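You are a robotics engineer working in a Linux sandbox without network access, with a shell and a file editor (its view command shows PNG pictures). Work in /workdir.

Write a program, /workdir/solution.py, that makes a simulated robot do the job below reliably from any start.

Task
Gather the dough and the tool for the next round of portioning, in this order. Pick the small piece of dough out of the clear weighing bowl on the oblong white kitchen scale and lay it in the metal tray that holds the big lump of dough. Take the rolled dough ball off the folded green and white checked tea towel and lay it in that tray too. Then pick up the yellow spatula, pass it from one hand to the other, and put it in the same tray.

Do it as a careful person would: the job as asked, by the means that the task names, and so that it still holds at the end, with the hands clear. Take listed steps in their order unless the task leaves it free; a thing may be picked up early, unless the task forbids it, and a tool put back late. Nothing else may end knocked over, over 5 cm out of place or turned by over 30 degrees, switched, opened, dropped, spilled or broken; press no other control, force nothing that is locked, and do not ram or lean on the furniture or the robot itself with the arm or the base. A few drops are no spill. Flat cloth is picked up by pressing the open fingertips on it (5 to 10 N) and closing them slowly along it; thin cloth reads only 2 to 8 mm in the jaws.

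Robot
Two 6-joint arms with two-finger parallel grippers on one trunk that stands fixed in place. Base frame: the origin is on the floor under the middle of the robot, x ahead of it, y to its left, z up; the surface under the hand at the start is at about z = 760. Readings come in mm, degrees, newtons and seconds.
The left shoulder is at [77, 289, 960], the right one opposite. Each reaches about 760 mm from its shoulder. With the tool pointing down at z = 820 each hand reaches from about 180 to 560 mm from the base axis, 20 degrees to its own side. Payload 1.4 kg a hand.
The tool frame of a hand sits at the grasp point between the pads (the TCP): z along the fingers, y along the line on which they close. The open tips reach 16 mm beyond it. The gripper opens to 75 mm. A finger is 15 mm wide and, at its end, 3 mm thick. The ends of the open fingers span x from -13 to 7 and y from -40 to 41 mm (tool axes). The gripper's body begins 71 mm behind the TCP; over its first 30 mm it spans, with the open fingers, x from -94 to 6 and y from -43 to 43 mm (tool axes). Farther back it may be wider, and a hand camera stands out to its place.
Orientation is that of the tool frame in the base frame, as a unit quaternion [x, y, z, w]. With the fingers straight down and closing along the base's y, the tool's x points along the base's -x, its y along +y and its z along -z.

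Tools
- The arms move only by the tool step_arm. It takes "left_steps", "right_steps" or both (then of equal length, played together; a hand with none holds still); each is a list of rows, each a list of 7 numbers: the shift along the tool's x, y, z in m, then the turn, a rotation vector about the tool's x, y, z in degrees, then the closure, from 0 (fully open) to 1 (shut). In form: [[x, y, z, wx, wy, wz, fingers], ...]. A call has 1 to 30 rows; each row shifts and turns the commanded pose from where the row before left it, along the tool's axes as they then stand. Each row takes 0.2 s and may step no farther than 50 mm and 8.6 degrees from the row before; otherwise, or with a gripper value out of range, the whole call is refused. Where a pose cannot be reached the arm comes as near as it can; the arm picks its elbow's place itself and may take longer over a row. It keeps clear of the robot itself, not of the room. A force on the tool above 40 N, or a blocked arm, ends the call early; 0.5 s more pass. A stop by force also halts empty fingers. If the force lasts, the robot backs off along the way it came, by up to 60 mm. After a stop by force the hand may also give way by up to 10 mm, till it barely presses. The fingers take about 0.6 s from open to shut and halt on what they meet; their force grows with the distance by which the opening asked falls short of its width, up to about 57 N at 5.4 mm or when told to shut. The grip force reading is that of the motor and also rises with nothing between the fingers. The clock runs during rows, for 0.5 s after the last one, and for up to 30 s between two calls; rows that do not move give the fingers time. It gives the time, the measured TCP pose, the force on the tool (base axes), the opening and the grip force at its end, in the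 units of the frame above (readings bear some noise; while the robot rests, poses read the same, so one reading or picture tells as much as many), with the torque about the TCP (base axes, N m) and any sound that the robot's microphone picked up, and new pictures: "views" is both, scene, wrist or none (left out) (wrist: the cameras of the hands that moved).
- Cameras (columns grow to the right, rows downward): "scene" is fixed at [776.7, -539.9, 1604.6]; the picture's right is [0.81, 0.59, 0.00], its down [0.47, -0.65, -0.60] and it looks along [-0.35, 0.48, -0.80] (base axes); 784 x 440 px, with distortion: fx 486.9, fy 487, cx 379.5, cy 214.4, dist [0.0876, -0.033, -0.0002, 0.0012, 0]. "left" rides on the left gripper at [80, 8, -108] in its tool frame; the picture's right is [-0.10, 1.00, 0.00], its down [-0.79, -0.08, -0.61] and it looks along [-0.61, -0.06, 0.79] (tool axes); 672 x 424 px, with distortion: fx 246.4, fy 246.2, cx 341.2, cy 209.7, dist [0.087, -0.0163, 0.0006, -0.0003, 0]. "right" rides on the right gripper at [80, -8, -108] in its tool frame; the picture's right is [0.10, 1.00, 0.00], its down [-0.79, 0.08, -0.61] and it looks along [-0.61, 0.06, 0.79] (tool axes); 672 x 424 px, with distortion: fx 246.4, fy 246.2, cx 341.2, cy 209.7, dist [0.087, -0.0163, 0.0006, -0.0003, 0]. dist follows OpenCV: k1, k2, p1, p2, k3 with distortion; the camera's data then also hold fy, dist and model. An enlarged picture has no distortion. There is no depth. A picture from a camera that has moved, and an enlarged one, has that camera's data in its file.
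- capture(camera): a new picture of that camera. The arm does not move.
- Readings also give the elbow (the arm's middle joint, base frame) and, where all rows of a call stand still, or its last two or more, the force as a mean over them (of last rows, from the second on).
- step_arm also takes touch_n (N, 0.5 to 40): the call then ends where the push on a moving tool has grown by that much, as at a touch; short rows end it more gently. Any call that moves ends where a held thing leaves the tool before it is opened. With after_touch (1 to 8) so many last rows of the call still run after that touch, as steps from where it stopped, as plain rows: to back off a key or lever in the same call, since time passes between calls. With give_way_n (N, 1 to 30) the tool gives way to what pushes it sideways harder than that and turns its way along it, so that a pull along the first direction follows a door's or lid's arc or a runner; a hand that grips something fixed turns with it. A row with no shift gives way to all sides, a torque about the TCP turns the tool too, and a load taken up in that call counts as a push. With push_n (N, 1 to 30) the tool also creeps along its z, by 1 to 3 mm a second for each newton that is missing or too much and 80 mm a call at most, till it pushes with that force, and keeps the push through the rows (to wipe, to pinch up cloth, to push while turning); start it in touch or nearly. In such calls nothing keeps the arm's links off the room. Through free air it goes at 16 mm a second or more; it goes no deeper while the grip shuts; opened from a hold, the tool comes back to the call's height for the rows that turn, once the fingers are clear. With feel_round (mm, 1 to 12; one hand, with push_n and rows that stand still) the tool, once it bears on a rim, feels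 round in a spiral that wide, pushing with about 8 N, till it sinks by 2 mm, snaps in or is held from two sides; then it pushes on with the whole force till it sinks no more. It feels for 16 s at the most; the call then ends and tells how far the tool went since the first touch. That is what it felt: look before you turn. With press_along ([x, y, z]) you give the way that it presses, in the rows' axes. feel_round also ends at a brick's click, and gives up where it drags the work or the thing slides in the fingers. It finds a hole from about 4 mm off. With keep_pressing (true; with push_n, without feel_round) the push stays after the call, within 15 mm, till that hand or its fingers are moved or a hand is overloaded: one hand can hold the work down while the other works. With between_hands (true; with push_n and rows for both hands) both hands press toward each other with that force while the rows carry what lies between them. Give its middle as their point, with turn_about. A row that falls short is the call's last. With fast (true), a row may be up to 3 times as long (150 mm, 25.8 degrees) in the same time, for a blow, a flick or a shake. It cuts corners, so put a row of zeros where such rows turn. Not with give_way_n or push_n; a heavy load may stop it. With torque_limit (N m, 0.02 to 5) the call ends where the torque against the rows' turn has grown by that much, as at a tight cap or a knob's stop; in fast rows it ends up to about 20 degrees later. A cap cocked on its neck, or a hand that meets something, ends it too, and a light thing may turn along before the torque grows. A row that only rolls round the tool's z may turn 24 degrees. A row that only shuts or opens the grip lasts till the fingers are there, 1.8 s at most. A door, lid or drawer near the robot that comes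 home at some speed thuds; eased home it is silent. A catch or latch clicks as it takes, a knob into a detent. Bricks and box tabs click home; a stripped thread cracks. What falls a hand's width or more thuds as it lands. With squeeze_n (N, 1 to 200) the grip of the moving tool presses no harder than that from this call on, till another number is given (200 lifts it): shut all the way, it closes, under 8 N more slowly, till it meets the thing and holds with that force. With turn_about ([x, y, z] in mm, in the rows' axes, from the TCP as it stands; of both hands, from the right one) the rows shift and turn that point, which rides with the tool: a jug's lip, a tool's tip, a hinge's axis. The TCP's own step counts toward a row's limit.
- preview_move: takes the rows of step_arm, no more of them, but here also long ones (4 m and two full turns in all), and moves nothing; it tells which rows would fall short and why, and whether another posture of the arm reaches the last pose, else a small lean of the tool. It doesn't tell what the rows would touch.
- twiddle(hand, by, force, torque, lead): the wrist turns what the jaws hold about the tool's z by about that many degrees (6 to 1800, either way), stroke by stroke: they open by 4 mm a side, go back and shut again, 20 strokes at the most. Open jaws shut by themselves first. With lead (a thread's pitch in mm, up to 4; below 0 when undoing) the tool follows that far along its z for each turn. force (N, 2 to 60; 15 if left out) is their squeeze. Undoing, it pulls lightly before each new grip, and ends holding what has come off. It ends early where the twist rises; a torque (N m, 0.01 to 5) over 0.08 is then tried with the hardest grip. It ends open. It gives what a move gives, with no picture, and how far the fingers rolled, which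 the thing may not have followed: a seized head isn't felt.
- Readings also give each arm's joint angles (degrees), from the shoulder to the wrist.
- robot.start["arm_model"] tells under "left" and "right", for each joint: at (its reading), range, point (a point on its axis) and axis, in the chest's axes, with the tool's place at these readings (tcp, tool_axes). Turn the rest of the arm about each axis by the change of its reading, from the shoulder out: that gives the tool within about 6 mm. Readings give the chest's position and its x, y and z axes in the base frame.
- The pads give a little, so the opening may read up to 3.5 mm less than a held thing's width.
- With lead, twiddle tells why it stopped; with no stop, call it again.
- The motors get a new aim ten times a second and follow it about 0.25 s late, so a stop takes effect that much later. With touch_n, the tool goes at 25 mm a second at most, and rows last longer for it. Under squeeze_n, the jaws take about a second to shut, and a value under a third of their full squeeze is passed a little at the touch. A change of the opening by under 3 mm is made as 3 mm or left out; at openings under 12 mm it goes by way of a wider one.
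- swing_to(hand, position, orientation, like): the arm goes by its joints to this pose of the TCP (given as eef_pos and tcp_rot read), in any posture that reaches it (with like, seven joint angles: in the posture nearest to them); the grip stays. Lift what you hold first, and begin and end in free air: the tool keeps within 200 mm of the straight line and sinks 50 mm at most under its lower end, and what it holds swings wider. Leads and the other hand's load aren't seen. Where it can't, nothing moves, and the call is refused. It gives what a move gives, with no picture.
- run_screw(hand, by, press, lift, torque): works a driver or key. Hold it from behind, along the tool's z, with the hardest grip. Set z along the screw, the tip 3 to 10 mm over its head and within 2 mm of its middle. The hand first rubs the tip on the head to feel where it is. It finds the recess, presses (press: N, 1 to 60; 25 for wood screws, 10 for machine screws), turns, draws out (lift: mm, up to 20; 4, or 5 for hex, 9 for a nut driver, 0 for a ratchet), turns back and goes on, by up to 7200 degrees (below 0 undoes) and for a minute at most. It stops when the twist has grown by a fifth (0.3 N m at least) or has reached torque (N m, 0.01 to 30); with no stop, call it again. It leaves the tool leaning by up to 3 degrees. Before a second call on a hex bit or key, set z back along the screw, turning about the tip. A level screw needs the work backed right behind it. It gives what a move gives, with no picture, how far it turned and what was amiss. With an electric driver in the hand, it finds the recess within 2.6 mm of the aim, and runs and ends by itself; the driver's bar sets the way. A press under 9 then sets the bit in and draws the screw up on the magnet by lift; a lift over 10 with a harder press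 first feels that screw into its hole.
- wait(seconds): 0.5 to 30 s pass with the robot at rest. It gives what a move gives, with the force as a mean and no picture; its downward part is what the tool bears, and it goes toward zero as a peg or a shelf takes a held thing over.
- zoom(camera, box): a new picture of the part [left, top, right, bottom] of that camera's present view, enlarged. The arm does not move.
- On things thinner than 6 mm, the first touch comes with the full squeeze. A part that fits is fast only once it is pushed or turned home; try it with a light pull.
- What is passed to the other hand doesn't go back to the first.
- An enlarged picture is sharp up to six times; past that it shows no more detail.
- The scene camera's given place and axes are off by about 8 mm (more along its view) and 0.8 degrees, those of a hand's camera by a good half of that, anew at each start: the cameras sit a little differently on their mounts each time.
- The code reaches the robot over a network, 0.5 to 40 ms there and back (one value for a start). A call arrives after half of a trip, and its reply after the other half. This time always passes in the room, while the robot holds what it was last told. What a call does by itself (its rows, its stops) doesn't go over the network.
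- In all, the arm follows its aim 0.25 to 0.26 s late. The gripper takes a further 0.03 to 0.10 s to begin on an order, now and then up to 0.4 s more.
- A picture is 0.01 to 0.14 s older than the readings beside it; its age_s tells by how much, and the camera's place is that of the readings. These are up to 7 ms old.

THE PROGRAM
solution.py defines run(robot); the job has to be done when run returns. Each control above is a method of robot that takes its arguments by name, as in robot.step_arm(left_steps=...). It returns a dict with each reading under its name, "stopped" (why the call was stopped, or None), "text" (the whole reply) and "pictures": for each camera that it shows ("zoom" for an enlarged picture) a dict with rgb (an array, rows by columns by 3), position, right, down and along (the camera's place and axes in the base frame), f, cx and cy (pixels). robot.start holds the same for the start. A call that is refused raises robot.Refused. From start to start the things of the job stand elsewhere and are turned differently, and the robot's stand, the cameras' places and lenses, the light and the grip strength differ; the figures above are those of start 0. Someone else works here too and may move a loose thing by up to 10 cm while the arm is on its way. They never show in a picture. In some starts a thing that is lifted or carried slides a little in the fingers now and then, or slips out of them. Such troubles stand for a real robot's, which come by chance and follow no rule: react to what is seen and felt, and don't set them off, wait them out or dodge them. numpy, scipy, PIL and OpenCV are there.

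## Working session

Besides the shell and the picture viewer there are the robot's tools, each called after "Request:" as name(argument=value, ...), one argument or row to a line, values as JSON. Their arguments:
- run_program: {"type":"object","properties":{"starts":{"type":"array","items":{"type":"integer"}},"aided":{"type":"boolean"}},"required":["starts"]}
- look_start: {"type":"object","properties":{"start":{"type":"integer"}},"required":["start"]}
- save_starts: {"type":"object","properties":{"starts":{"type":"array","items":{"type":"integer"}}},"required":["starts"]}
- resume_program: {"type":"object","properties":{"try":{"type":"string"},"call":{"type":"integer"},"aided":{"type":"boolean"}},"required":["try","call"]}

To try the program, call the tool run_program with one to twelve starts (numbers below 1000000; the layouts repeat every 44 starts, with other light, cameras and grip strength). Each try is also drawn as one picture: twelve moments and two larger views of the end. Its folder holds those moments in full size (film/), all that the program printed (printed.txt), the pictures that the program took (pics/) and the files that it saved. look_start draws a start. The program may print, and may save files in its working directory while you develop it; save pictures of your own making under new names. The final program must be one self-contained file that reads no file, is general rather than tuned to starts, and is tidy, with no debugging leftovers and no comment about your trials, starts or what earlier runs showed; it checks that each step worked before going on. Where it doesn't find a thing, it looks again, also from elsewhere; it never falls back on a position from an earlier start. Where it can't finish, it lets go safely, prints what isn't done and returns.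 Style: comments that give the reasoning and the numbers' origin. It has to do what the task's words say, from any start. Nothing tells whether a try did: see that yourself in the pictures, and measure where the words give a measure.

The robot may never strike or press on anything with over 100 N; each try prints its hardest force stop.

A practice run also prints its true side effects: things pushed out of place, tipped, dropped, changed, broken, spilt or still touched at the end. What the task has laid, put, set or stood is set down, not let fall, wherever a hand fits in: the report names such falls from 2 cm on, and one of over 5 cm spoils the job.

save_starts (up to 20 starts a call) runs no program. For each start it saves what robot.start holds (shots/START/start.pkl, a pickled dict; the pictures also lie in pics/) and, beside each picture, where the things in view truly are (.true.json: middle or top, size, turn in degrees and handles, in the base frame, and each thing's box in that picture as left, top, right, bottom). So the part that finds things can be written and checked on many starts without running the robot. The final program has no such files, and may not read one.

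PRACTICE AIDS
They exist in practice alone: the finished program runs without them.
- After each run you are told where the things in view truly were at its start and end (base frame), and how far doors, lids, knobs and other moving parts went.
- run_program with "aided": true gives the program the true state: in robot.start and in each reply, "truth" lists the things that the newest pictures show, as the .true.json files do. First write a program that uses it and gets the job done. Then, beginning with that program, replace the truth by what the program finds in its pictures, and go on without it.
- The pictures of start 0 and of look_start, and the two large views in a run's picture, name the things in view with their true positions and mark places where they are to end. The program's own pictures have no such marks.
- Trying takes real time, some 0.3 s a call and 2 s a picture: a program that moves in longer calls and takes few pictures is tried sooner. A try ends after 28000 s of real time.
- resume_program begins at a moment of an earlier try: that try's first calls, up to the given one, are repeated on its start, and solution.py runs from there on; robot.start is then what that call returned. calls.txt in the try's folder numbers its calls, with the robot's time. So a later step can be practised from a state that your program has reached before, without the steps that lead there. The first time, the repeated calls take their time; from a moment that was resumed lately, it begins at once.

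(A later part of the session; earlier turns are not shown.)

```bash
cd /workdir && ls && wc -l src/*.py && cat src/a_base.py src/b_view.py
```

```text
dev
pics
runs
shots
solution.py
src
start0
  177 src/a_base.py
  136 src/b_view.py
  215 src/c_calib.py
  159 src/d_find.py
  108 src/e_eyes.py
  264 src/f_move.py
  133 src/g_plan.py
 1192 total
"""Gather the dough and the spatula in the work tray.

Lengths are in mm and angles in degrees, in the base frame unless said otherwise. A pose is a
pair (position, rotation matrix); where noted, both may be stacks of many poses.
"""
import itertools

import cv2
import numpy as np
from scipy import ndimage
from scipy.linalg import block_diag
from scipy.optimize import least_squares
from scipy.spatial.transform import Rotation

TABLE = 760.0
TRAY_FLOOR, TOWEL, SCALE, BOWL_FLOOR = TABLE + 2, TABLE + 14, TABLE + 31, TABLE + 41
DOUGH_MIDDLE = 11.5                    # a ball's or a piece's middle above what it lies on
SIDE = {"left": 1.0, "right": -1.0}
OTHER = {"left": "right", "right": "left"}
X, Y, Z = np.eye(3)
DOWN = np.diag([-1.0, 1.0, -1.0])


class Trouble(Exception):
    """A step did not work out; the message says how."""


# ---------------------------------------------------------------- geometry

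def turn(axis, degrees):
    """Rotation matrix about an axis; a stack of them for an array of angles."""
    return Rotation.from_rotvec(np.multiply.outer(degrees, axis), degrees=True).as_matrix()


def inverse(rot):
    return np.swapaxes(rot, -1, -2)


def rotated(rot, vector):
    return np.einsum("...ij,...j->...i", rot, vector)


def placed(pose, points):
    """Points given in the frame of a pose (or of each of a stack), in the base frame."""
    return pose[0][..., None, :] + points @ inverse(pose[1])


def chained(a, b):
    """The pose b, given in the frame of a, in the base frame."""
    return a[0] + rotated(a[1], b[0]), a[1] @ b[1]


def undone(pose):
    return -rotated(inverse(pose[1]), pose[0]), inverse(pose[1])


def unit(v):
    return v / np.linalg.norm(v, axis=-1, keepdims=True)


def combinations(*values):
    """One flat array for each argument, together running through all combinations."""
    return [a.ravel() for a in np.meshgrid(*values, indexing="ij")]


def sin(degrees):
    return np.sin(np.radians(degrees))


def cos(degrees):
    return np.cos(np.radians(degrees))


def atan2(y, x):
    return np.degrees(np.arctan2(y, x))


# ---------------------------------------------------------------- the arm's kinematics
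# The lengths and ranges are those of robot.start["arm_model"]. The six joints are counted
# alike for both arms: azimuth, shoulder, elbow, and the wrist's pitch, yaw and roll.

UPPER_ARM, FOREARM, WRIST_LINK = 264.0, 252.24, 74.0
STRAIGHT = 13.76                       # the elbow's reading with the arm stretched out
TCP_FROM_WRIST = np.array([44.0, 0.0, 166.3])
# Some degrees inside the ranges. The elbow stays 13 degrees bent, which costs 3 mm of reach:
# any straighter, and the few mm by which the command leads the tool are out of reach.
LOWEST = np.array([-140.0, -80.0, STRAIGHT + 13, -84.0, -82.0, -113.0])
HIGHEST = np.array([140.0, 110.0, 165.0, 84.0, 82.0, 113.0])


def arm_base(hand):
    return np.array([60.0, 300.0 * SIDE[hand], 960.0])


def joints_read(reply, hand):
    q = np.delete(reply[hand + "_joint angles"], 2)
    return (q - [0, 0, 0, 0, 90, 0]) * [-SIDE[hand], 1, 1, 1, SIDE[hand], SIDE[hand]]


def forward_kinematics(hand, q):
    azimuth, shoulder, elbow, bend, yaw, roll = np.moveaxis(q, -1, 0)
    forearm, pitch = shoulder + elbow - STRAIGHT, shoulder + elbow + bend - 180
    out = 20 + UPPER_ARM * sin(shoulder) + FOREARM * sin(forearm) - WRIST_LINK * sin(pitch)
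    up = UPPER_ARM * cos(shoulder) + FOREARM * cos(forearm) - WRIST_LINK * cos(pitch)
    wrist = arm_base(hand) + np.stack([out * cos(azimuth), out * sin(azimuth), up], -1)
    rot = turn(Z, azimuth) @ turn(Y, pitch) @ turn(X, yaw) @ turn(Z, roll) @ DOWN
    return wrist + rot @ TCP_FROM_WRIST, rot


def inverse_kinematics(hand, pose):
    """Elbow-up joints for a pose or a stack; beyond reach the elbow comes out straight."""
    x, y, z = np.moveaxis(pose[0] - pose[1] @ TCP_FROM_WRIST - arm_base(hand), -1, 0)
    azimuth = atan2(y, x)
    rot = turn(Z, -azimuth) @ pose[1] @ DOWN
    pitch = atan2(rot[..., 0, 2], rot[..., 2, 2])
    yaw = atan2(-rot[..., 1, 2], np.hypot(rot[..., 1, 0], rot[..., 1, 1]))
    roll = atan2(rot[..., 1, 0], rot[..., 1, 1])
    out, up = np.hypot(x, y) - 20 + WRIST_LINK * sin(pitch), z + WRIST_LINK * cos(pitch)
    cosine = (out ** 2 + up ** 2 - UPPER_ARM ** 2 - FOREARM ** 2) / (2 * UPPER_ARM * FOREARM)
    knee = np.degrees(np.arccos(np.clip(cosine, -1, 1)))
    shoulder = atan2(out, up) - atan2(FOREARM * sin(knee), UPPER_ARM + FOREARM * cos(knee))
    elbow = knee + STRAIGHT
    return np.stack([azimuth, shoulder, elbow, pitch - shoulder - elbow + 180, yaw, roll], -1)


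def spare_travel(q):
    """How far the joint nearest to its limit still is from it; below 0 is out of range."""
    return np.minimum(q - LOWEST, HIGHEST - q).min(-1)


def gravity_torques(q):
    """N m on shoulder, elbow and wrist pitch, for links of 1.3 and 0.9 kg and a 1.5 kg hand."""
    wrist = -1.55 * sin(q[..., 1] + q[..., 2] + q[..., 3] - 180)
    elbow = wrist + 4.85 * sin(q[..., 1] + q[..., 2] - STRAIGHT)
    none = 0 * wrist
    return np.stack([none, elbow + 7.9 * sin(q[..., 1]), elbow, wrist, none, none], -1)


def pointing(hand, place, tilt=0.0, lean=0.0, roll=0.0):
    """Fingers down at a place, then tilted away from the arm's base, leant aside and rolled."""
    x, y, _ = np.moveaxis(place - arm_base(hand), -1, 0)
    return turn(Z, atan2(y, x)) @ turn(Y, -tilt) @ turn(X, lean) @ turn(Z, roll) @ DOWN


# ---------------------------------------------------------------- the hand's shape
# In the tool frame, from the description of the gripper and from pictures of it.

OPEN = 75.0
TIP = 16.0


def block(x, y, z, step=9):
    """Points at most a step apart on the faces of a box, given by its three spans."""
    axes = [np.linspace(a, b, int(np.ceil((b - a) / step)) + 1) for a, b in (x, y, z)]
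    points = np.column_stack(combinations(*axes))
    return points[(points[:, :, None] == np.array([x, y, z])).any((1, 2))]


def finger(opening, sign):
    """A finger is a wedge: its edge on the camera's side is straight, the other slants."""
    slices = []
    for z in (TIP, 12, *range(7, -69, -6)):
        back = np.interp(z, [-52, -37, TIP], [-92, -50, -4])
        thickness = np.interp(z, [-55, -10, TIP], [25, 7, 2.6])
        slices.append(block((back, 6.5), (opening / 2, opening / 2 + thickness), (z, z)))
    return np.vstack(slices) * [1, sign, 1]


PALM = block((-94, 6), (-43, 43), (-88, -64))
MOTOR = block((-73, -15), (-29, 29), (-180, -88))
STALK = block((-15, 75), (-10, 10), (-125, -115))
CAMERA = block((72, 100), (-21, 21), (-134, -104))


def hand_parts(opening):
    return [finger(opening, 1), finger(opening, -1), PALM, MOTOR, STALK, CAMERA]


# ---------------------------------------------------------------- pictures

def white_of(rgb):
    """The camera's colour cast, from the bright, nearly grey pixels of table, floor and trays."""
    pixels = rgb.reshape(-1, 3).astype(np.float32)
    high, low = pixels.max(1), pixels.min(1)
    grey = pixels[(high > 80) & (high < 245) & (high - low < 0.22 * high)]
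    return np.median(grey / grey.mean(1, keepdims=True), 0) if len(grey) else np.ones(3, "f")


def camera_pose(picture):
    axes = np.column_stack([picture["right"], picture["down"], picture["along"]])
    return np.array(picture["position"], float), Rotation.from_matrix(axes).as_matrix()


class View:
    """A picture sorted by colour, with its camera's name and pose and the arm's joints."""

    def __init__(self, camera, joints, picture, white):
        self.camera, self.joints, self.pose = camera, joints, camera_pose(picture)
        self.spots, self.paired = [], {}       # what may be a landmark, and which one it is
        self.f = picture["f"]
        self.lens = np.array([[self.f, 0, picture["cx"]],
                              [0, picture.get("fy") or self.f, picture["cy"]], [0, 0, 1]])
        self.distortion = np.array(picture.get("dist", np.zeros(5)), float)
        rgb = cv2.GaussianBlur(picture["rgb"] / (255 * white), (0, 0), 0.7).astype(np.float32)
        self.grey = rgb.mean(2)
        self.hue, self.saturation, value = cv2.split(cv2.cvtColor(rgb, cv2.COLOR_RGB2HSV))
        # After white balance dough has a hue of 42-50, the spatula 56-62, the towel's checks
        # 120-135, and wood under 35. Dough has a saturation of 0.45 and its reflections half
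        # of that. The others vary with glare, so they end where they lose a share of their own.
        lit = value > 0.13
        warmth = self.saturation * (lit & (self.hue > 35) & (self.hue < 70))
        lemon = cv2.GaussianBlur(warmth ** 2 * (self.hue - 53.5), (0, 0), 2) > 0
        self.dough = ndimage.binary_opening(~lemon & (warmth > 0.27), np.ones((3, 3)))
        self.yellow = lemon & (warmth > np.maximum(0.25, 0.55 * ndimage.maximum_filter(warmth, 7)))
        green = self.saturation * (lit & (abs(self.hue - 125) < 22))
        self.green = green > np.maximum(0.2, 0.7 * ndimage.maximum_filter(green, 15))
        self.hidden = np.ones_like(lit)        # the picture's border and what the hands cover
        self.hidden[2:-2, 2:-2] = False

    def rays(self, pixels):
        """Unit rays in the camera's frame through pixels (column, row)."""
        flat = cv2.undistortPoints(np.reshape(pixels, (-1, 1, 2)).astype(float),
                                   self.lens, self.distortion)[:, 0]
        return unit(np.column_stack([flat, np.ones(len(flat))]))

    def on_level(self, rays, z):
        """Where rays meet the level z. Those that never do end far away."""
        rays = rays @ self.pose[1].T
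        return self.pose[0] + rays * ((z - self.pose[0][2]) / np.minimum(rays[..., 2:], -0.01))

    def pixels(self, points):
        """Where points show. Those behind the camera come out far off the picture."""
        local = (points - self.pose[0]) @ self.pose[1]
        flat = local[..., :2] / np.maximum(local[..., 2:], 0.3 * abs(local[..., :2]).sum(
            -1, keepdims=True) + 1e-6)
        r2 = np.minimum((flat ** 2).sum(-1, keepdims=True), 3.0)
        flat = flat * (1 + self.distortion[0] * r2 + self.distortion[1] * r2 ** 2)
        return flat * self.lens.diagonal()[:2] + self.lens[:2, 2]

    def sample(self, image, points, outside=0.0):
        """An image's values where points show."""
        columns, rows = np.moveaxis(self.pixels(points), -1, 0)
        return ndimage.map_coordinates(image.astype(np.float32), [rows, columns], order=1,
                                       cval=outside)

    def shows(self, points):
        return self.sample(self.hidden, points, outside=1.0) < 0.5

    def hide(self, points):
        """Mark what a convex part of the robot covers."""
        points = points[(points - self.pose[0]) @ self.pose[1][:, 2] > 10]
        if len(points):
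            mask, hull = self.hidden.view(np.uint8), cv2.convexHull(self.pixels(points).astype("i"))
            cv2.fillConvexPoly(mask, hull, 1)
            cv2.polylines(mask, [hull], True, 1, thickness=3)


class Spot:
    """Something seen in a picture: its kind and the ray through its middle."""

    def __init__(self, kind, view, ray):
        self.kind, self.view, self.ray = kind, view, ray
        self.radius, self.slimness, self.whole = 1.0, 1.0, True

    def at(self, level):
        return self.view.on_level(self.ray, level)

    def size(self, level):
        """The radius in mm that it has if it lies at that level."""
        return self.radius * np.linalg.norm(self.at(level) - self.view.pose[0])

    def miss(self, points):
        """By how much its ray misses points."""
        origin, rot = self.view.pose
        return np.linalg.norm(np.cross(points - origin, rot @ self.ray), axis=-1)


class Blob(Spot):
    """A patch of one colour, with its radius as an angle and its shape."""

    def __init__(self, kind, view, where, cutting):
        rays = view.rays(np.column_stack(where[::-1]))
        weight = rays[:, 2] ** 3                 # a pixel's solid angle, times f squared
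        super().__init__(kind, view, unit(weight @ rays))
        self.radius = np.sqrt(weight.sum() / np.pi) / view.f
        off = rays - np.outer(rays @ self.ray, self.ray)
        spread, axes = np.linalg.eigh((off.T * weight) @ off / weight.sum())
        short, long = 2 * np.sqrt(spread[1:] + 1e-9)     # the half axes of an ellipse like it
        self.slimness, self.long_axis = long / short, axes[:, 2] * long
        self.whole = self.radius ** 2 > 0.92 * short * long and not cutting[where].any()


def patches(mask, least):
    labels, _ = ndimage.label(mask)
    found = ndimage.value_indices(labels, ignore_value=0).values()
    return [where for where in found if len(where[0]) >= least]


def dough_blobs(view):
    """The patches of dough; the packets' yellows are redder, paler or stronger."""
    return [Blob("dough", view, where, view.hidden)
            for where in patches(ndimage.binary_fill_holes(view.dough), 30)
            if 41 < np.median(view.hue[where]) < 51
            and 0.3 < np.median(view.saturation[where]) < 0.58]


def towel_checks(view):
    """The towel's dark squares, about 20 mm wide."""
    cutting = view.hidden | ndimage.binary_dilation(view.dough | view.yellow, iterations=3)
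    blobs = [Blob("check", view, where, cutting)
             for where in patches(ndimage.binary_opening(view.green), 20)]
    return [b for b in blobs if b.slimness < 2.2 and 6 < b.size(TOWEL) < 15]
```

```bash
cd /workdir && cat src/c_calib.py src/d_find.py
```

```text
# ---------------------------------------------------------------- calibration
# A hand lies some degrees and up to 20 mm from where it is read, and the cameras sit askew.
# A Kalman filter estimates these errors together with the places of landmarks (bits of dough,
# the towel's checks, the spatula's ends): every picture that shows some of them improves both.

GATE = 14.0                            # 99.9 % of the chi-square distribution in two dimensions

# Standard deviations. A camera's turn (3) and shift (3) on its mount come first in both.
SCENE_ERRORS = np.array([0.55] * 3 + [4.5, 4.5, 9.0])
ARM_ERRORS = np.array([0.35] * 3 + [3.0, 3.0, 7.0]
                      + [1.0, 1.0, 1.0, 3.5, 3.5, 3.5]      # joint offsets
                      + [0.0, 0.05, 0.2, 0.2, 0.0, 0.0]     # give, degrees per N m
                      + [0.5, 0.5, 0.0, 10.0, 6.0, 6.0])    # turn and shift of the arm's base
MOUNT, OFFSETS, GIVE, BASE = slice(0, 6), slice(6, 12), slice(12, 18), slice(18, 24)
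USUAL_GIVE = np.array([0.0, 0.04, 0.6, 0.25, 0.0, 0.0])
PLAY = np.array([0.13] * 3 + [0.5] * 3)        # how far the gears let a hand stray at one reading
# What the model leaves out, as a drift for each 100 degrees that the joints travel.
DRIFT = np.r_[np.zeros(6), [0.05] * 3, [0.2] * 3, np.zeros(9), [0.7] * 3]


def small_pose(errors):
    return errors[3:], Rotation.from_rotvec(errors[:3], degrees=True).as_matrix()


def bearings(rays):
    """Two numbers for a ray that stay close to angles in radians all over a wide picture."""
    return 2 * rays[..., :2] / (1 + rays[..., 2:])


def bearings_of(points, camera):
    return bearings(unit((points - camera[0]) @ camera[1]))


def pair_up(expected, cov, seen, allowed):
    """The likeliest pairing of expected bearings (n, 2; covariance cov) with seen ones (m, 2).

    The balls lie in a grid, so the nearest is often the wrong one. Each plausible first pair is
    therefore tried; it narrows down the others, which are then added, the best first.
    """
    n = len(expected)

    def gains(mean, cov, free):
        blocks = cov.reshape(n, 2, n, 2)[range(n), :, range(n)]
        off = seen[None] - mean[:, None]
        chi2 = np.einsum("nmi,nij,nmj->nm", off, np.linalg.inv(blocks + 1e-12 * np.eye(2)), off)
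        # The log odds against a stray blob, of which there may be 30 to the steradian.
        odds = -0.5 * (chi2 + np.linalg.slogdet(blocks)[1][:, None]) - np.log(2 * np.pi * 30)
        return np.where(free & (chi2 < GATE), odds, -np.inf)

    first = gains(expected, cov, allowed)
    pairings, tried = [], set()
    for pair in map(tuple, np.argwhere(first > -np.inf)):
        if pair in tried:
            continue
        mean, left, free, odds, score, pairs = expected, cov, allowed.copy(), first, 0.0, []
        while not pairs or odds[pair] > 0:
            mark, blob = pair
            rows = slice(2 * mark, 2 * mark + 2)
            gain = left[:, rows] @ np.linalg.inv(left[rows, rows])
            mean = mean + (gain @ (seen[blob] - mean[mark])).reshape(n, 2)
            left = left - gain @ left[rows]
            free[mark], free[:, blob] = False, False
            score += odds[pair]
            pairs.append(pair)
            odds = gains(mean, left, free)
            pair = np.unravel_index(odds.argmax(), odds.shape)
        tried.update(pairs)
        pairings.append((score, pairs))
    best, pairs = max(pairings, default=(0.0, []))
    rival = max((score for score, others in pairings
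                 if len(set(others) & set(pairs)) < len(others) / 2), default=0.0)
    return pairs if best > max(rival, 0.0) + 3 else []


def slopes(function, x):
    """The derivatives of a function's result by each entry of x, along a new last axis."""
    value = function(x)
    return np.stack([function(x + step) - value for step in 1e-3 * np.eye(len(x))], -1) / 1e-3


class Calibration:
    PARTS = {"scene": slice(0, 6), "left": slice(6, 30), "right": slice(30, 54)}
    MARKS = 54                         # where the landmarks' places begin in the state

    def __init__(self, start):
        self.state = np.zeros(self.MARKS)
        self.cov = np.diag(np.r_[SCENE_ERRORS, ARM_ERRORS, ARM_ERRORS] ** 2)
        self.last_joints = {hand: joints_read(start, hand) for hand in SIDE}
        self.mount = {name: camera_pose(picture) for name, picture in start["pictures"].items()}
        for hand, q in self.last_joints.items():
            self.mount[hand] = chained(undone(forward_kinematics(hand, q)), self.mount[hand])
        self.kinds, self.sizes, self.blurs = [], [], []      # one entry for each landmark

    @property
    def marks(self):
        return self.state[self.MARKS:].reshape(-1, 3)

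    def errors(self, name):
        return self.state[self.PARTS[name]]

    def doubt(self, hand):
        """How uncertain the wrist's offsets still are, in degrees."""
        return np.sqrt(self.cov.diagonal()[self.PARTS[hand]][OFFSETS][3:].max())

    @staticmethod
    def base_error(hand, errors):
        shift, rot = small_pose(errors[BASE])
        return shift + arm_base(hand) - rot @ arm_base(hand), rot

    @staticmethod
    def joint_error(q, errors):
        return errors[OFFSETS] + (USUAL_GIVE + errors[GIVE]) * gravity_torques(q)

    def true_pose(self, hand, q, errors=None):
        """Where the hand really is when its joints read q."""
        errors = self.errors(hand) if errors is None else errors
        return chained(self.base_error(hand, errors),
                       forward_kinematics(hand, q + self.joint_error(q, errors)))

    def joints_for(self, hand, pose):
        """What the joints read when the hand is really at a pose (or at each of a stack)."""
        errors = self.errors(hand)
        true = inverse_kinematics(hand, chained(undone(self.base_error(hand, errors)), pose))
        return true - self.joint_error(true - self.joint_error(true, errors), errors)

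    def mounted(self, name, errors=None):
        """A camera's pose on its hand, or the scene camera's in the room."""
        errors = self.errors(name) if errors is None else errors
        return chained(self.mount[name], small_pose(errors[MOUNT]))

    def camera(self, view, errors=None):
        if view.camera == "scene":
            return self.mounted("scene", errors)
        return chained(self.true_pose(view.camera, view.joints, errors),
                       self.mounted(view.camera, errors))

    def add_mark(self, spot, level, level_error):
        """Make a landmark of a spot whose level is known; sight() then has to pin it down."""
        self.state = np.r_[self.state, spot.at(level)]
        self.cov = np.pad(self.cov, (0, 3))
        self.cov[-3:, -3:] = np.diag([50.0, 50.0, level_error]) ** 2
        self.kinds.append(spot.kind)
        self.sizes.append(spot.size(level))
        # The middle of a ball shows alike from all sides, that of other things within 1 mm.
        self.blurs.append(0.4 if spot.kind == "dough" and spot.slimness < 1.15 else 1.0)
        return len(self.kinds) - 1

    def forget(self, mark):
        self.kinds[mark] = None

    def corrected(self, jacobian, noise, surprise):
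        """The Kalman step: the new state and covariance."""
        cov = jacobian @ self.cov @ jacobian.T + noise
        gain = np.linalg.solve(cov, jacobian @ self.cov).T
        return self.state + gain @ surprise, self.cov - gain @ cov @ gain.T

    def expect(self, view, state):
        """The landmarks' bearings, linearised at a state: values, Jacobian and noise."""
        part, marks = self.PARTS[view.camera], state[self.MARKS:].reshape(-1, 3)
        camera, n = self.camera(view, state[part]), len(marks)
        by_errors = slopes(lambda e: bearings_of(marks, self.camera(view, e)).ravel(), state[part])
        by_places = slopes(lambda shift: bearings_of(marks + shift, camera), np.zeros(3))
        jacobian = np.zeros((2 * n, len(state)))
        jacobian[:, part], jacobian[:, self.MARKS:] = by_errors, block_diag(*by_places)
        play = by_errors[:, MOUNT] * PLAY * (view.camera != "scene")
        blur = np.hypot(self.blurs / np.linalg.norm(marks - camera[0], axis=1), 0.4 / view.f)
        expected = bearings_of(marks, camera) + (jacobian @ (self.state - state)).reshape(n, 2)
        return expected, jacobian, play @ play.T + np.diag(np.repeat(blur, 2) ** 2)

    def sight(self, view, given=None):
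        """Take in a view's spots, paired with landmarks as given or else as is likeliest."""
        spots = list(given.values()) if given else [s for s in view.spots if s.whole]
        if not spots or not self.kinds:
            return
        if view.camera != "scene":
            part = np.arange(self.MARKS)[self.PARTS[view.camera]]
            travel = np.linalg.norm(view.joints - self.last_joints[view.camera])
            self.cov[part, part] += DRIFT ** 2 * travel / 100
            self.last_joints[view.camera] = view.joints
        view.pose = self.camera(view)
        away = self.marks - view.pose[0]
        sizes = np.outer(np.linalg.norm(away, axis=1), [s.radius for s in spots])
        allowed = np.array([[s.kind == kind and (kind != "dough" or 0.8 < size / own < 1.25)
                             for s, size in zip(spots, row)]
                            for kind, own, row in zip(self.kinds, self.sizes, sizes)])
        allowed &= (unit(away) @ view.pose[1][:, 2] > 0.3)[:, None]
        seen, state = bearings(np.array([s.ray for s in spots])), self.state
        unsure = view.camera != "scene" and self.doubt(view.camera) > 2.5
        for _ in range(3 if unsure else 2):    # a hand's first picture may be 8 degrees off
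            expected, jacobian, noise = self.expect(view, state)
            pairs = [(mark, i) for i, mark in enumerate(given)] if given else pair_up(
                expected, jacobian @ self.cov @ jacobian.T + noise, seen, allowed)
            if len(pairs) < (5 if unsure and not given else 1):
                return
            marks, which = np.array(pairs).T
            rows = (2 * marks[:, None] + [0, 1]).ravel()
            state, cov = self.corrected(jacobian[rows], noise[np.ix_(rows, rows)],
                                        (seen[which] - expected[marks]).ravel())
        self.state, self.cov = state, cov
        view.paired.update({mark: spots[i] for mark, i in pairs})
        view.pose = self.camera(view)

    def sight_own(self, hand, point, ray):
        """Take in the ray on which a hand's camera sees a point of that same hand."""
        def expected(errors):
            return bearings_of(point, self.mounted(hand, errors))

        jacobian = np.zeros((2, len(self.state)))
        jacobian[:, self.PARTS[hand]] = slopes(expected, self.errors(hand))
        noise = np.eye(2) * 0.003 ** 2         # three quarters of a pixel
        surprise = bearings(ray) - expected(self.errors(hand))
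        if surprise @ np.linalg.solve(jacobian @ self.cov @ jacobian.T + noise, surprise) < GATE:
            self.state, self.cov = self.corrected(jacobian, noise, surprise)


# ---------------------------------------------------------------- the things and their shapes
# Sizes are measured from top-down pictures. A thing that lies level has a "lie": x, y and yaw.

def level_pose(lie, z):
    return np.array([lie[0], lie[1], z]), turn(Z, lie[2])


def own_plane(lie, points):
    """The x and y of points in a level thing's own frame."""
    return ((points[..., :2] - lie[:2]) @ turn(Z, lie[2])[:2, :2]).T


# The spatula's frame: the origin in the middle of its length, x toward the ring, z up.
SPATULA_LEVEL = TABLE + 3.5            # the handle is 7 thick and 11.6 wide
SPATULA_ENDS = np.array([[-91.5, 0, -2.0], [77.5, 0, 0]])     # blade's tip, ring's middle
SPATULA = np.vstack([block((-91, -17), (-20, 20), (-3.5, 0)), block((-17, 65), (-6, 6), (-3.5, 3.5)),
                     block((65, 91), (-12, 12), (-3.5, 3.5))])


def off_spatula(origin, rays):
    """By how much rays from one origin (all in the spatula's frame) miss it; below 0 they hit."""
    def crossing(z):
        return (origin + rays * (z - origin[2]) / rays[:, 2:]).T[:2]

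    def off_box(x, y, start, end, half_width, corner):
        x, y = abs(x - (start + end) / 2) - (end - start) / 2 + corner, abs(y) - half_width + corner
        return np.hypot(x.clip(0), y.clip(0)) + np.maximum(x, y).clip(None, 0) - corner

    misses = []
    for face in (-1, 1):
        x, y = crossing(-2 + 1.3 * face)
        misses.append(off_box(x, y, -91.5, -16.5, 20, np.where(x < -55, 15, 5)))
        misses.append(off_box(*crossing(3.5 * face), -41, 66, 5.8, 0))
        x, y = crossing(1.5 * face)
        misses.append(abs(np.hypot(x - 77.5, y) - 10.4) - 3.1)
    return np.min(misses, 0)


def yellow_outline(view, keep):
    """Rays through the edge of the yellow patches, where keep(rays) holds and nothing cuts them."""
    edge = view.yellow & ~ndimage.binary_erosion(view.yellow)
    rows, columns = np.nonzero(edge & ~ndimage.binary_dilation(view.hidden, iterations=2))
    if not len(rows):
        return np.zeros((0, 3))
    rays = view.rays(np.column_stack([columns, rows]))
    rays = rays[keep(rays)]
    return rays[::len(rays) // 400 + 1]


def fit_spatula(outlines, guess, play):
    """Fit the spatula to outlines [(view, rays)], near a guess and within play (3 turns, 3 shifts).

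    Returns the pose and the share of the outline that it explains.
    """
    def misses(x):
        pose = chained(guess, small_pose(x[:6] * play))
        out = []
        for view, rays in outlines:
            origin, rot = chained(undone(pose), view.pose)
            pixel = np.linalg.norm(origin) / view.f
            out.append(off_spatula(origin, rays @ rot.T) / pixel + 0.7 + 0.25 * x[6])
        return np.concatenate(out)

    def weighed(x, width):
        # The edges of things in front of it fall inside the outline, so big misses count little.
        # Neighbouring pixels err alike, so each counts as a third.
        miss = misses(x)
        return np.r_[np.sign(miss) * width * np.sqrt(np.log1p((miss / width) ** 2)) / 3, x]

    x = np.zeros(7)                    # the last is by how much blur has fattened the patch
    for width in (6.0, 1.0):
        x = least_squares(weighed, x, args=(width,), diff_step=None, max_nfev=25, ftol=1e-4).x
    return chained(guess, small_pose(x[:6] * play)), np.mean(abs(misses(x)) < 2)


def find_spatula(view, level=SPATULA_LEVEL, play=(1, 1, 20, 30, 30, 3)):
    """The pose of the spatula, lying about level, or None."""
    labels, _ = ndimage.label(ndimage.binary_dilation(view.yellow, iterations=2))
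    found = ndimage.value_indices(labels * view.yellow, ignore_value=0).values()
    for rows, columns in sorted(found, key=lambda patch: -len(patch[0]))[:2]:
        points = view.on_level(view.rays(np.column_stack([columns, rows])), level)
        middle = points.mean(0)
        axis = np.linalg.svd(points - middle, full_matrices=False)[2][0]
        along = (points - middle) @ axis
        rays = yellow_outline(view, lambda r: np.linalg.norm(
            view.on_level(r, level) - middle, axis=1) < 170)
        if len(rays) < 50 or not 70 < np.ptp(along) < 260:
            continue
        # Either end may be the blade, and either may be hidden.
        fits = [fit_spatula([(view, rays)], (middle + axis * (end - 91 * np.sign(end)),
                                             turn(Z, atan2(axis[1], axis[0]) + flip)), np.array(play))
                for flip in (0, 180)
                for end in (along.min(), along.max())[:1 if np.ptp(along) > 170 else 2]]
        pose, share = max(fits, key=lambda fit: fit[1])
        if share > 0.75:
            return pose
    return None


class Rim:
    """The outline of a tray's or bowl's rim: a superellipse of some power at some level."""

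    def __init__(self, half_length, half_width, power, level):
        self.half, self.power, self.level = np.array([half_length, half_width]), power, level
        angles = np.arange(0, 360, 2.5)
        points = np.array([cos(angles), sin(angles)])
        self.points = (points / self.share(*points)).T
        dx, dy = (np.roll(self.points, 1, 0) - np.roll(self.points, -1, 0)).T
        self.normals = atan2(dx, -dy)
        self.period = 90 if half_length == half_width else 180

    def share(self, x, y):
        """How far out points of its own plane lie: 0 in the middle, 1 at the rim."""
        return (abs(x / self.half[0]) ** self.power
                + abs(y / self.half[1]) ** self.power) ** (1 / self.power)

    def edges(self, views, around, reach):
        """A top-down map (1 mm) of the edges at the rim's level: e ** (2i * their direction)."""
        x, y = np.meshgrid(*[np.arange(-reach, reach + 1.0)] * 2, indexing="ij")
        points = np.stack([x + around[0], y + around[1], 0 * x + self.level], -1)
        total = 0
        for view in views:
            image = np.log(view.sample(view.grey, points) + 0.1)
            gx, gy = (ndimage.gaussian_filter(image, 1.0, order=o) for o in ((1, 0), (0, 1)))
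            edge = ndimage.gaussian_filter((gx + 1j * gy) ** 2, 1.3)
            # Faint edges count nearly as much as strong ones; 1 % of brightness per mm is half.
            total = total + edge / (abs(edge) + 0.01 ** 2) * ndimage.binary_erosion(
                view.shows(points), iterations=3)
        return total / len(views)

    def fit(self, views, inside, reach):
        """The lie, within reach of a point, at which most of the rim shows, and how much (0 to 1)."""
        span = int(reach + np.linalg.norm(self.points, axis=1).max()) + 15
        edges = self.edges(views, inside, span)

        def best(image, shifts, yaws):
            scores = []
            for yaw in yaws:
                points = self.points @ turn(Z, yaw)[:2, :2].T
                x, y = np.rint(shifts.T[:, :, None] + points.T[:, None] + span).astype(int)
                agreement = (image[x, y] * np.exp(-2j * np.radians(self.normals + yaw))).real
                scores.append((agreement * abs(agreement) ** 2).mean(1))
            scores = np.array(scores)
            return [(scores[i, j], shifts[j], yaws[i]) for i, j in enumerate(scores.argmax(1))]

        def square(half, step):
            return np.column_stack(combinations(*[np.arange(-half, half + 0.1, step)] * 2))

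        rough = best(ndimage.gaussian_filter(edges, 1.5), square(reach, 4), range(0, self.period, 3))
        fine = [fit for _, shift, yaw in sorted(rough, key=lambda fit: -fit[0])[:6]
                for fit in best(edges, shift + square(4, 1), yaw + np.arange(-1.5, 2, 0.5))]
        score, shift, yaw = max(fine, key=lambda fit: fit[0])
        return np.r_[inside[:2] + shift, yaw], score


TRAY = Rim(144.0, 144.0, 30, TABLE + 27)
BOWL = Rim(124.0, 90.5, 2.8, TABLE + 104)
```

```bash
cd /workdir && cat src/e_eyes.py src/f_move.py
```

```text
# ---------------------------------------------------------------- looking

# The beam that carries the arms overhangs the table.
BEAM_FRONT, BEAM_END, BEAM_TOP = 157.0, 433.0, 853.0
BEAM = block((-76, BEAM_FRONT), (-BEAM_END, BEAM_END), (787, BEAM_TOP), step=25)


def on_towel(spot):
    """Whether green checks show on a ring round a bit of dough."""
    angles = np.arange(0, 360, 5)
    ring = np.column_stack([cos(angles), sin(angles), 0 * angles])
    middle = spot.at(TOWEL + DOUGH_MIDDLE)
    return spot.view.sample(spot.view.green, middle + np.vstack([25 * ring, 35 * ring])).mean() > 0.1


class Eyes:
    """Takes the pictures and keeps the calibration up to date with them."""

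    def __init__(self, robot, calibration, arms):
        self.robot, self.calibration, self.arms = robot, calibration, arms
        self.white = {name: white_of(p["rgb"]) for name, p in robot.start["pictures"].items()}

    def take(self, camera, picture=None):
        """A new view (or one of a picture just taken), not yet used for the calibration."""
        picture = picture or self.robot.capture(camera=camera)["pictures"][camera]
        joints = self.arms[camera].joints if camera in self.arms else None
        view = View(camera, joints, picture, self.white[camera])
        view.pose = self.calibration.camera(view)
        for hand, arm in self.arms.items():
            if camera in (hand, "scene"):
                for part in hand_parts(arm.opening):
                    view.hide(placed(arm.pose, part))
        if camera == "scene":
            view.hide(BEAM)
        view.spots = dough_blobs(view) + towel_checks(view)
        return view

    def look(self, camera):
        view = self.take(camera)
        self.calibration.sight(view)
        return view

    def refreshed(self, views):
        """Earlier views, placed by the calibration as it now stands."""
        for view in views:
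            view.pose = self.calibration.camera(view)
        return views

    def learn(self, view):
        """Use a view of the undisturbed table, and make landmarks of what is new in it."""
        calibration = self.calibration
        view.pose = calibration.camera(view)
        rough = view.camera != "scene" and calibration.doubt(view.camera) > 2.5
        spatula = find_spatula(view, play=(5, 5, 20, 30, 30, 20) if rough else (1, 1, 20, 30, 30, 4))
        if spatula is not None and view.shows(placed(spatula, SPATULA_ENDS)).all():
            rays = unit((placed(spatula, SPATULA_ENDS) - view.pose[0]) @ view.pose[1])
            view.spots += [Spot(kind, view, ray) for kind, ray in zip(("blade", "ring"), rays)]
        calibration.sight(view)
        if view.camera != "scene" and len(view.paired) < 5:
            return
        new = {}
        for spot in view.spots:
            level = self.level_of(spot)
            known = calibration.marks[[kind == spot.kind for kind in calibration.kinds]]
            if spot.whole and level and (spot.miss(known) > 16).all():
                new[calibration.add_mark(spot, *level)] = spot
        if new:
            calibration.sight(view, new)

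    @staticmethod
    def level_of(spot):
        """A spot's level and the doubt in it, if its kind and surroundings tell them."""
        if spot.kind == "check":
            return TOWEL - 6, 2.0       # the cloth's middle lies lower than its folds
        if spot.kind != "dough":
            return SPATULA_LEVEL + SPATULA_ENDS[int(spot.kind == "ring"), 2], 0.8
        level = TRAY_FLOOR + DOUGH_MIDDLE
        if spot.slimness > 1.3 or not 11 < spot.size(level) < 16.5:
            return None
        if on_towel(spot):
            return TOWEL + DOUGH_MIDDLE, 1.5
        company = sum(s.kind == "dough" and s.miss(spot.at(level)) < 90 for s in spot.view.spots)
        return (level, 1.0) if company >= 3 else None

    def find_fingertips(self, views):
        """Fix the camera's place on its hand by the open fingers, which stay dark in all views."""
        view, hand = views[0], views[0].camera
        brightest = np.max([v.grey / np.percentile(v.grey, 85) for v in views], 0).clip(0, 0.7)
        for sign in (-1, 1):
            view.pose = self.calibration.mounted(hand)
            points = finger(OPEN, sign)
            end = points[points[:, 2] > -12]
            tip = end[end[:, 2] > 5].mean(0)
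            # The finger's end as it should look, drawn eight times as fine, and sought 24 px round.
            corner = view.pixels(tip).astype(int) - [14, 20]
            outline = cv2.convexHull(((view.pixels(end) - corner + 0.5) * 8).astype("i"))
            drawing = cv2.fillConvexPoly(np.ones((256, 224), np.float32), outline, 0)
            drawing = cv2.resize(drawing, (28, 32), interpolation=cv2.INTER_AREA)
            left, top = corner - 24
            window = brightest[top:top + 80, left:left + 76].astype(np.float32)
            match = cv2.matchTemplate(window, drawing, cv2.TM_CCOEFF_NORMED)
            _, likeness, _, best = cv2.minMaxLoc(ndimage.zoom(match, 193 / 49))
            if likeness > 0.8:
                seen = view.rays(view.pixels(tip) + np.array(best) / 4 - 24)[0]
                self.calibration.sight_own(hand, tip, seen)
        self.refreshed(views)


# ---------------------------------------------------------------- moving

class Dropped(Trouble):
    """What a hand held has left it."""


def between(hand, start, end, t):
    """The joints at the shares t of the way between two postures.

    The TCP goes round the arm's base, out and up at even rates, so it never sags on the way.
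    """
    ends = forward_kinematics(hand, np.array([start, end]))[0] - arm_base(hand)
    polar = np.column_stack([atan2(ends[:, 1], ends[:, 0]), np.hypot(*ends.T[:2]), ends[:, 2]])
    azimuth, out, up = (polar[0] + np.outer(t, polar[1] - polar[0])).T
    places = arm_base(hand) + np.column_stack([out * cos(azimuth), out * sin(azimuth), up])
    rots = forward_kinematics(hand, start + np.outer(t, end - start))[1]
    return inverse_kinematics(hand, (places, rots)).clip(LOWEST - 3, HIGHEST + 3)


class Arm:
    """One arm, moved by true poses."""

    def __init__(self, robot, calibration, hand):
        self.robot, self.calibration, self.hand = robot, calibration, hand
        self.joints, self.opening = joints_read(robot.start, hand), OPEN
        self.closure = 0.0
        self.load = None               # points of what it holds, in the tool frame

    @property
    def pose(self):
        return self.calibration.true_pose(self.hand, self.joints)

    def spare(self, pose):
        return spare_travel(self.calibration.joints_for(self.hand, pose))

    def shifted(self, pose, shift):
        """The pose shifted, and tilted away from the arm's base as far as the reach requires."""
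        x, y, _ = pose[0] - arm_base(self.hand)
        rots = turn(unit(np.array([y, -x, 0])), np.arange(0.0, 30)) @ pose[1]
        spare = self.spare((pose[0] + shift, rots))
        return pose[0] + shift, rots[np.minimum(spare, 0).argmax()]

    def play(self, steps, **options):
        """Play steps, then a still row, so that the arm has settled when it is read or looks."""
        rows = [[*map(float, step), self.closure] for step in (*steps, np.zeros(6))]
        for first in range(0, len(rows), 30):
            reply = self.robot.step_arm(**{self.hand + "_steps": rows[first:first + 30]}, **options)
            self.joints = joints_read(reply, self.hand)
            self.opening = reply[self.hand + "_gripper_width"]
            if self.load is not None and (self.opening < 4 or reply["stopped"]):
                self.check_load()
            if reply["stopped"]:
                raise Trouble(f"the {self.hand} arm was stopped: {reply['stopped']}")
            if any("out of reach" in key for key in reply):
                return False
        return True

    def check_load(self):
        """Give the fingers a second to show whether they close on nothing."""
        self.opening = self.robot.wait(seconds=1.0)[self.hand + "_gripper_width"]
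        if self.opening < 4:
            self.load = None
            raise Dropped(f"it slipped out of the {self.hand} hand")

    def go(self, pose, pace=40.0):
        """Ease to a pose at up to pace mm a row.

        The steps are reckoned from where the arm is read, not from its last command. That carries
        the lead which the soft joints need over to the new pose.
        """
        end = self.calibration.joints_for(self.hand, pose)

        def steps(count):
            t = np.linspace(0, 1, count + 1)
            places, rots = forward_kinematics(
                self.hand, between(self.hand, self.joints, end, t * t * (3 - 2 * t)))
            places[0], rots[0] = forward_kinematics(self.hand, self.joints)
            shifts, turns = chained(undone((places[:-1], rots[:-1])), (places[1:], rots[1:]))
            return np.hstack([shifts / 1000, Rotation.from_matrix(turns).as_rotvec(degrees=True)])

        for _ in range(3):             # a row that falls short ends the call: go on from there
            plan = next(plan for plan in map(steps, itertools.count(2))
                        if np.linalg.norm(plan[:, :3], axis=1).max() < pace / 1000
                        and np.linalg.norm(plan[:, 3:], axis=1).max() < min(8, 2 + pace / 6))
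            if self.play(plan):
                return
        if self.miss(pose) > 10:
            raise Trouble(f"the {self.hand} arm can't reach {pose[0].round()}")

    def miss(self, pose):
        return np.linalg.norm(self.pose[0] - pose[0])

    def settle(self, pose, within=2.0):
        """Creep to a pose. Friction lets the arm stop some mm off, so try up to three times."""
        for _ in range(3):
            self.go(pose, pace=8)
            if not within < self.miss(pose) < 10:
                break
        if self.miss(pose) > 7:
            raise Trouble(f"the {self.hand} hand is held up {self.miss(pose):.0f} mm short")

    def open(self, opening=OPEN):
        self.load, self.closure = None, float(1 - min(opening, OPEN) / OPEN)
        self.play(np.zeros((2, 6)))

    def close(self, squeeze):
        """Shut the fingers and return the width on which they stop."""
        self.closure = 1.0
        for _ in range(5):             # a gentle squeeze closes slowly
            before = self.opening
            self.play(np.zeros((2, 6)), squeeze_n=squeeze)
            if abs(self.opening - before) < 1:
                break
        return self.opening


# ---------------------------------------------------------------- keeping clear

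HAND = np.vstack(hand_parts(0.0))
SPREAD = np.zeros_like(HAND)           # how each point moves for a mm of opening
SPREAD[:2 * len(finger(0, 1)), 1] = np.repeat([0.5, -0.5], len(finger(0, 1)))
# The room that each point needs: the tips come close to the surface, while 2 degrees of doubt
# and the rims' own few mm make it a centimetre for the body.
NEEDS = np.interp(np.linalg.norm(HAND - TIP * Z, axis=1), [8, 30, 70], [1.0, 5.0, 11.0])


class Tray:
    """A tray's lie, and where there is dough in it (on a grid that moves with the tray)."""
    CELLS = np.column_stack(combinations(*[np.arange(-128.0, 129, 2)] * 2, [0.0]))

    def __init__(self, lie, views):
        self.lie, self.filled = lie, np.zeros(len(self.CELLS), bool)
        self.take_stock(views)

    def cells(self):
        return placed(level_pose(self.lie, TRAY_FLOOR + DOUGH_MIDDLE), self.CELLS)

    def take_stock(self, views):
        """Dough hides the floor behind it, so it counts where most views agree on it."""
        shown = np.array([view.shows(self.cells()) for view in views])
        dough = np.array([view.sample(view.dough, self.cells()) for view in views]) * shown
        self.filled = np.where(shown.any(0), dough.sum(0) > 0.6 * shown.sum(0), self.filled)

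    def holds(self, points):
        return TRAY.share(*own_plane(self.lie, points)) < 0.97


class Room:
    """A map of how high things stand. The hands come from above, so nothing else is needed."""
    CORNER, CELL, SHAPE = np.array([-100.0, -900.0]), 2.0, (560, 900)
    REACHES = (0, 2, 4, 6, 10, 14, 18)         # the distances at which gap() feels sideways

    def __init__(self):
        self.trays, self.bowl, self.checks = [], None, np.zeros((0, 3))
        self.redraw()

    def index(self, points):
        x, y = np.moveaxis(np.rint((points[..., :2] - self.CORNER) / self.CELL).astype(int), -1, 0)
        return x.clip(0, self.SHAPE[0] - 1) * self.SHAPE[1] + y.clip(0, self.SHAPE[1] - 1)

    def widened(self, heights, reach):
        disc = cv2.getStructuringElement(cv2.MORPH_ELLIPSE, (2 * int(reach / self.CELL) + 1,) * 2)
        return cv2.dilate(heights.reshape(self.SHAPE), disc).ravel()

    def redraw(self):
        grid = self.CORNER + self.CELL * np.column_stack(combinations(*map(np.arange, self.SHAPE)))
        heights = np.full(len(grid), TABLE, np.float32)

        def stand(where, level):
            np.maximum(heights, np.where(where, level, 0), out=heights)

        def near(points, reach):
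            marked = np.zeros(len(grid), np.uint8)
            marked[self.index(points)] = 1
            return self.widened(marked, reach) > 0

        stand((grid[:, 0] < BEAM_FRONT + 4) & (abs(grid[:, 1]) < BEAM_END + 4), BEAM_TOP)
        stand(near(self.checks, 30), TOWEL)
        for tray in self.trays:
            share = TRAY.share(*own_plane(tray.lie, grid))
            stand(share < 1.04, np.where(share < 0.89, TRAY_FLOOR, TRAY.level))
            stand(near(tray.cells()[tray.filled], 4), TRAY_FLOOR + 40)
        if self.bowl is not None:
            # The bowl's floor is flat to 0.55 of the rim and curves up from there. The scale
            # under it reaches up to 145 mm from its middle.
            share = BOWL.share(*own_plane(self.bowl, grid))
            wall = ((share - 0.55) / 0.45).clip(0, 1) ** 2.5 * (BOWL.level - BOWL_FLOOR)
            stand(share < 1.05, BOWL_FLOOR + wall)
            stand(np.linalg.norm(grid - self.bowl[:2], axis=1) < 145, SCALE)
        self.heights = [self.widened(heights, reach) for reach in self.REACHES]
        self.spaces = self.CELL * ndimage.distance_transform_edt(
            heights.reshape(self.SHAPE) <= TRAY_FLOOR).ravel()

    def level(self, points):
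        return self.heights[0][self.index(points)]

    def space(self, points):
        """How far the bare table or tray floor extends round points."""
        return self.spaces[self.index(points)]

    def gap(self, points):
        """The points' distance from the things; below 0, how deep they are in them."""
        index, z = self.index(points), points[..., 2].astype(np.float32)
        gap = z - self.heights[0][index]
        for reach, heights in zip(self.REACHES[1:], self.heights[1:]):
            gap = np.minimum(gap, np.hypot(np.float32(reach), (z - heights[index]).clip(0)))
        return gap

    def crowding(self, poses, opening):
        """By how much the hand at each pose lacks the room that it needs."""
        points = HAND + np.multiply.outer(opening, SPREAD)
        return (NEEDS - self.gap(placed(poses, points))).max(-1).clip(0)


def cheapest(costs, surcharge):
    """The index and value of the least cost + surcharge(indices); the latter is slow and >= 0."""
    order = np.argsort(costs)[:np.isfinite(costs).sum()]
    best = (None, np.inf)
    for first in range(0, len(order), 200):
        batch = order[first:first + 200]
        if costs[batch[0]] >= best[1]:
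            break
        totals = costs[batch] + surcharge(batch)
        if totals.min() < best[1]:
            best = (batch[totals.argmin()], totals.min())
    return best


def picked(poses, index):
    return poses[0][index], poses[1][index]


def strain(arm, poses):
    """A cost for poses: none in mid range, some near a joint's limit, endless beyond."""
    spare = arm.spare(poses)
    return np.where(spare < 0, np.inf, (1 - spare / 15).clip(0) * 1.5)


def steepness(axes):
    """By how many degrees axes are off the level."""
    return np.degrees(np.arcsin(abs(axes[..., 2]).clip(0, 1)))


def travel(arm, room, goal):
    """Go to a pose: up as far as needed, across, and down. A load is carried low and slowly."""
    points = np.vstack([HAND + arm.opening * SPREAD] + [arm.load] * (arm.load is not None))
    start, ways = arm.pose, []
    for level in np.arange(min(start[0][2], goal[0][2]), TABLE + 290, 15):
        ends = [arm.shifted(pose, max(level - pose[0][2], 0) * Z) for pose in (start, goal)]
        joints = between(arm.hand, *(arm.calibration.joints_for(arm.hand, end) for end in ends),
                         np.linspace(0, 1, 40))
        gap = room.gap(placed(arm.calibration.true_pose(arm.hand, joints), points)).min()
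        ways.append((gap, ends))
        if gap >= 18:
            break
    up, over = max(ways, key=lambda way: way[0], default=(0, (start, goal)))[1]
    pace = 45 if arm.load is None else 30
    if up[0][2] > start[0][2] + 1:
        arm.go(up, pace / 2)
    arm.go(over, pace)
    if over[0][2] > goal[0][2] + 1:
        arm.go(goal, pace / 2)
```

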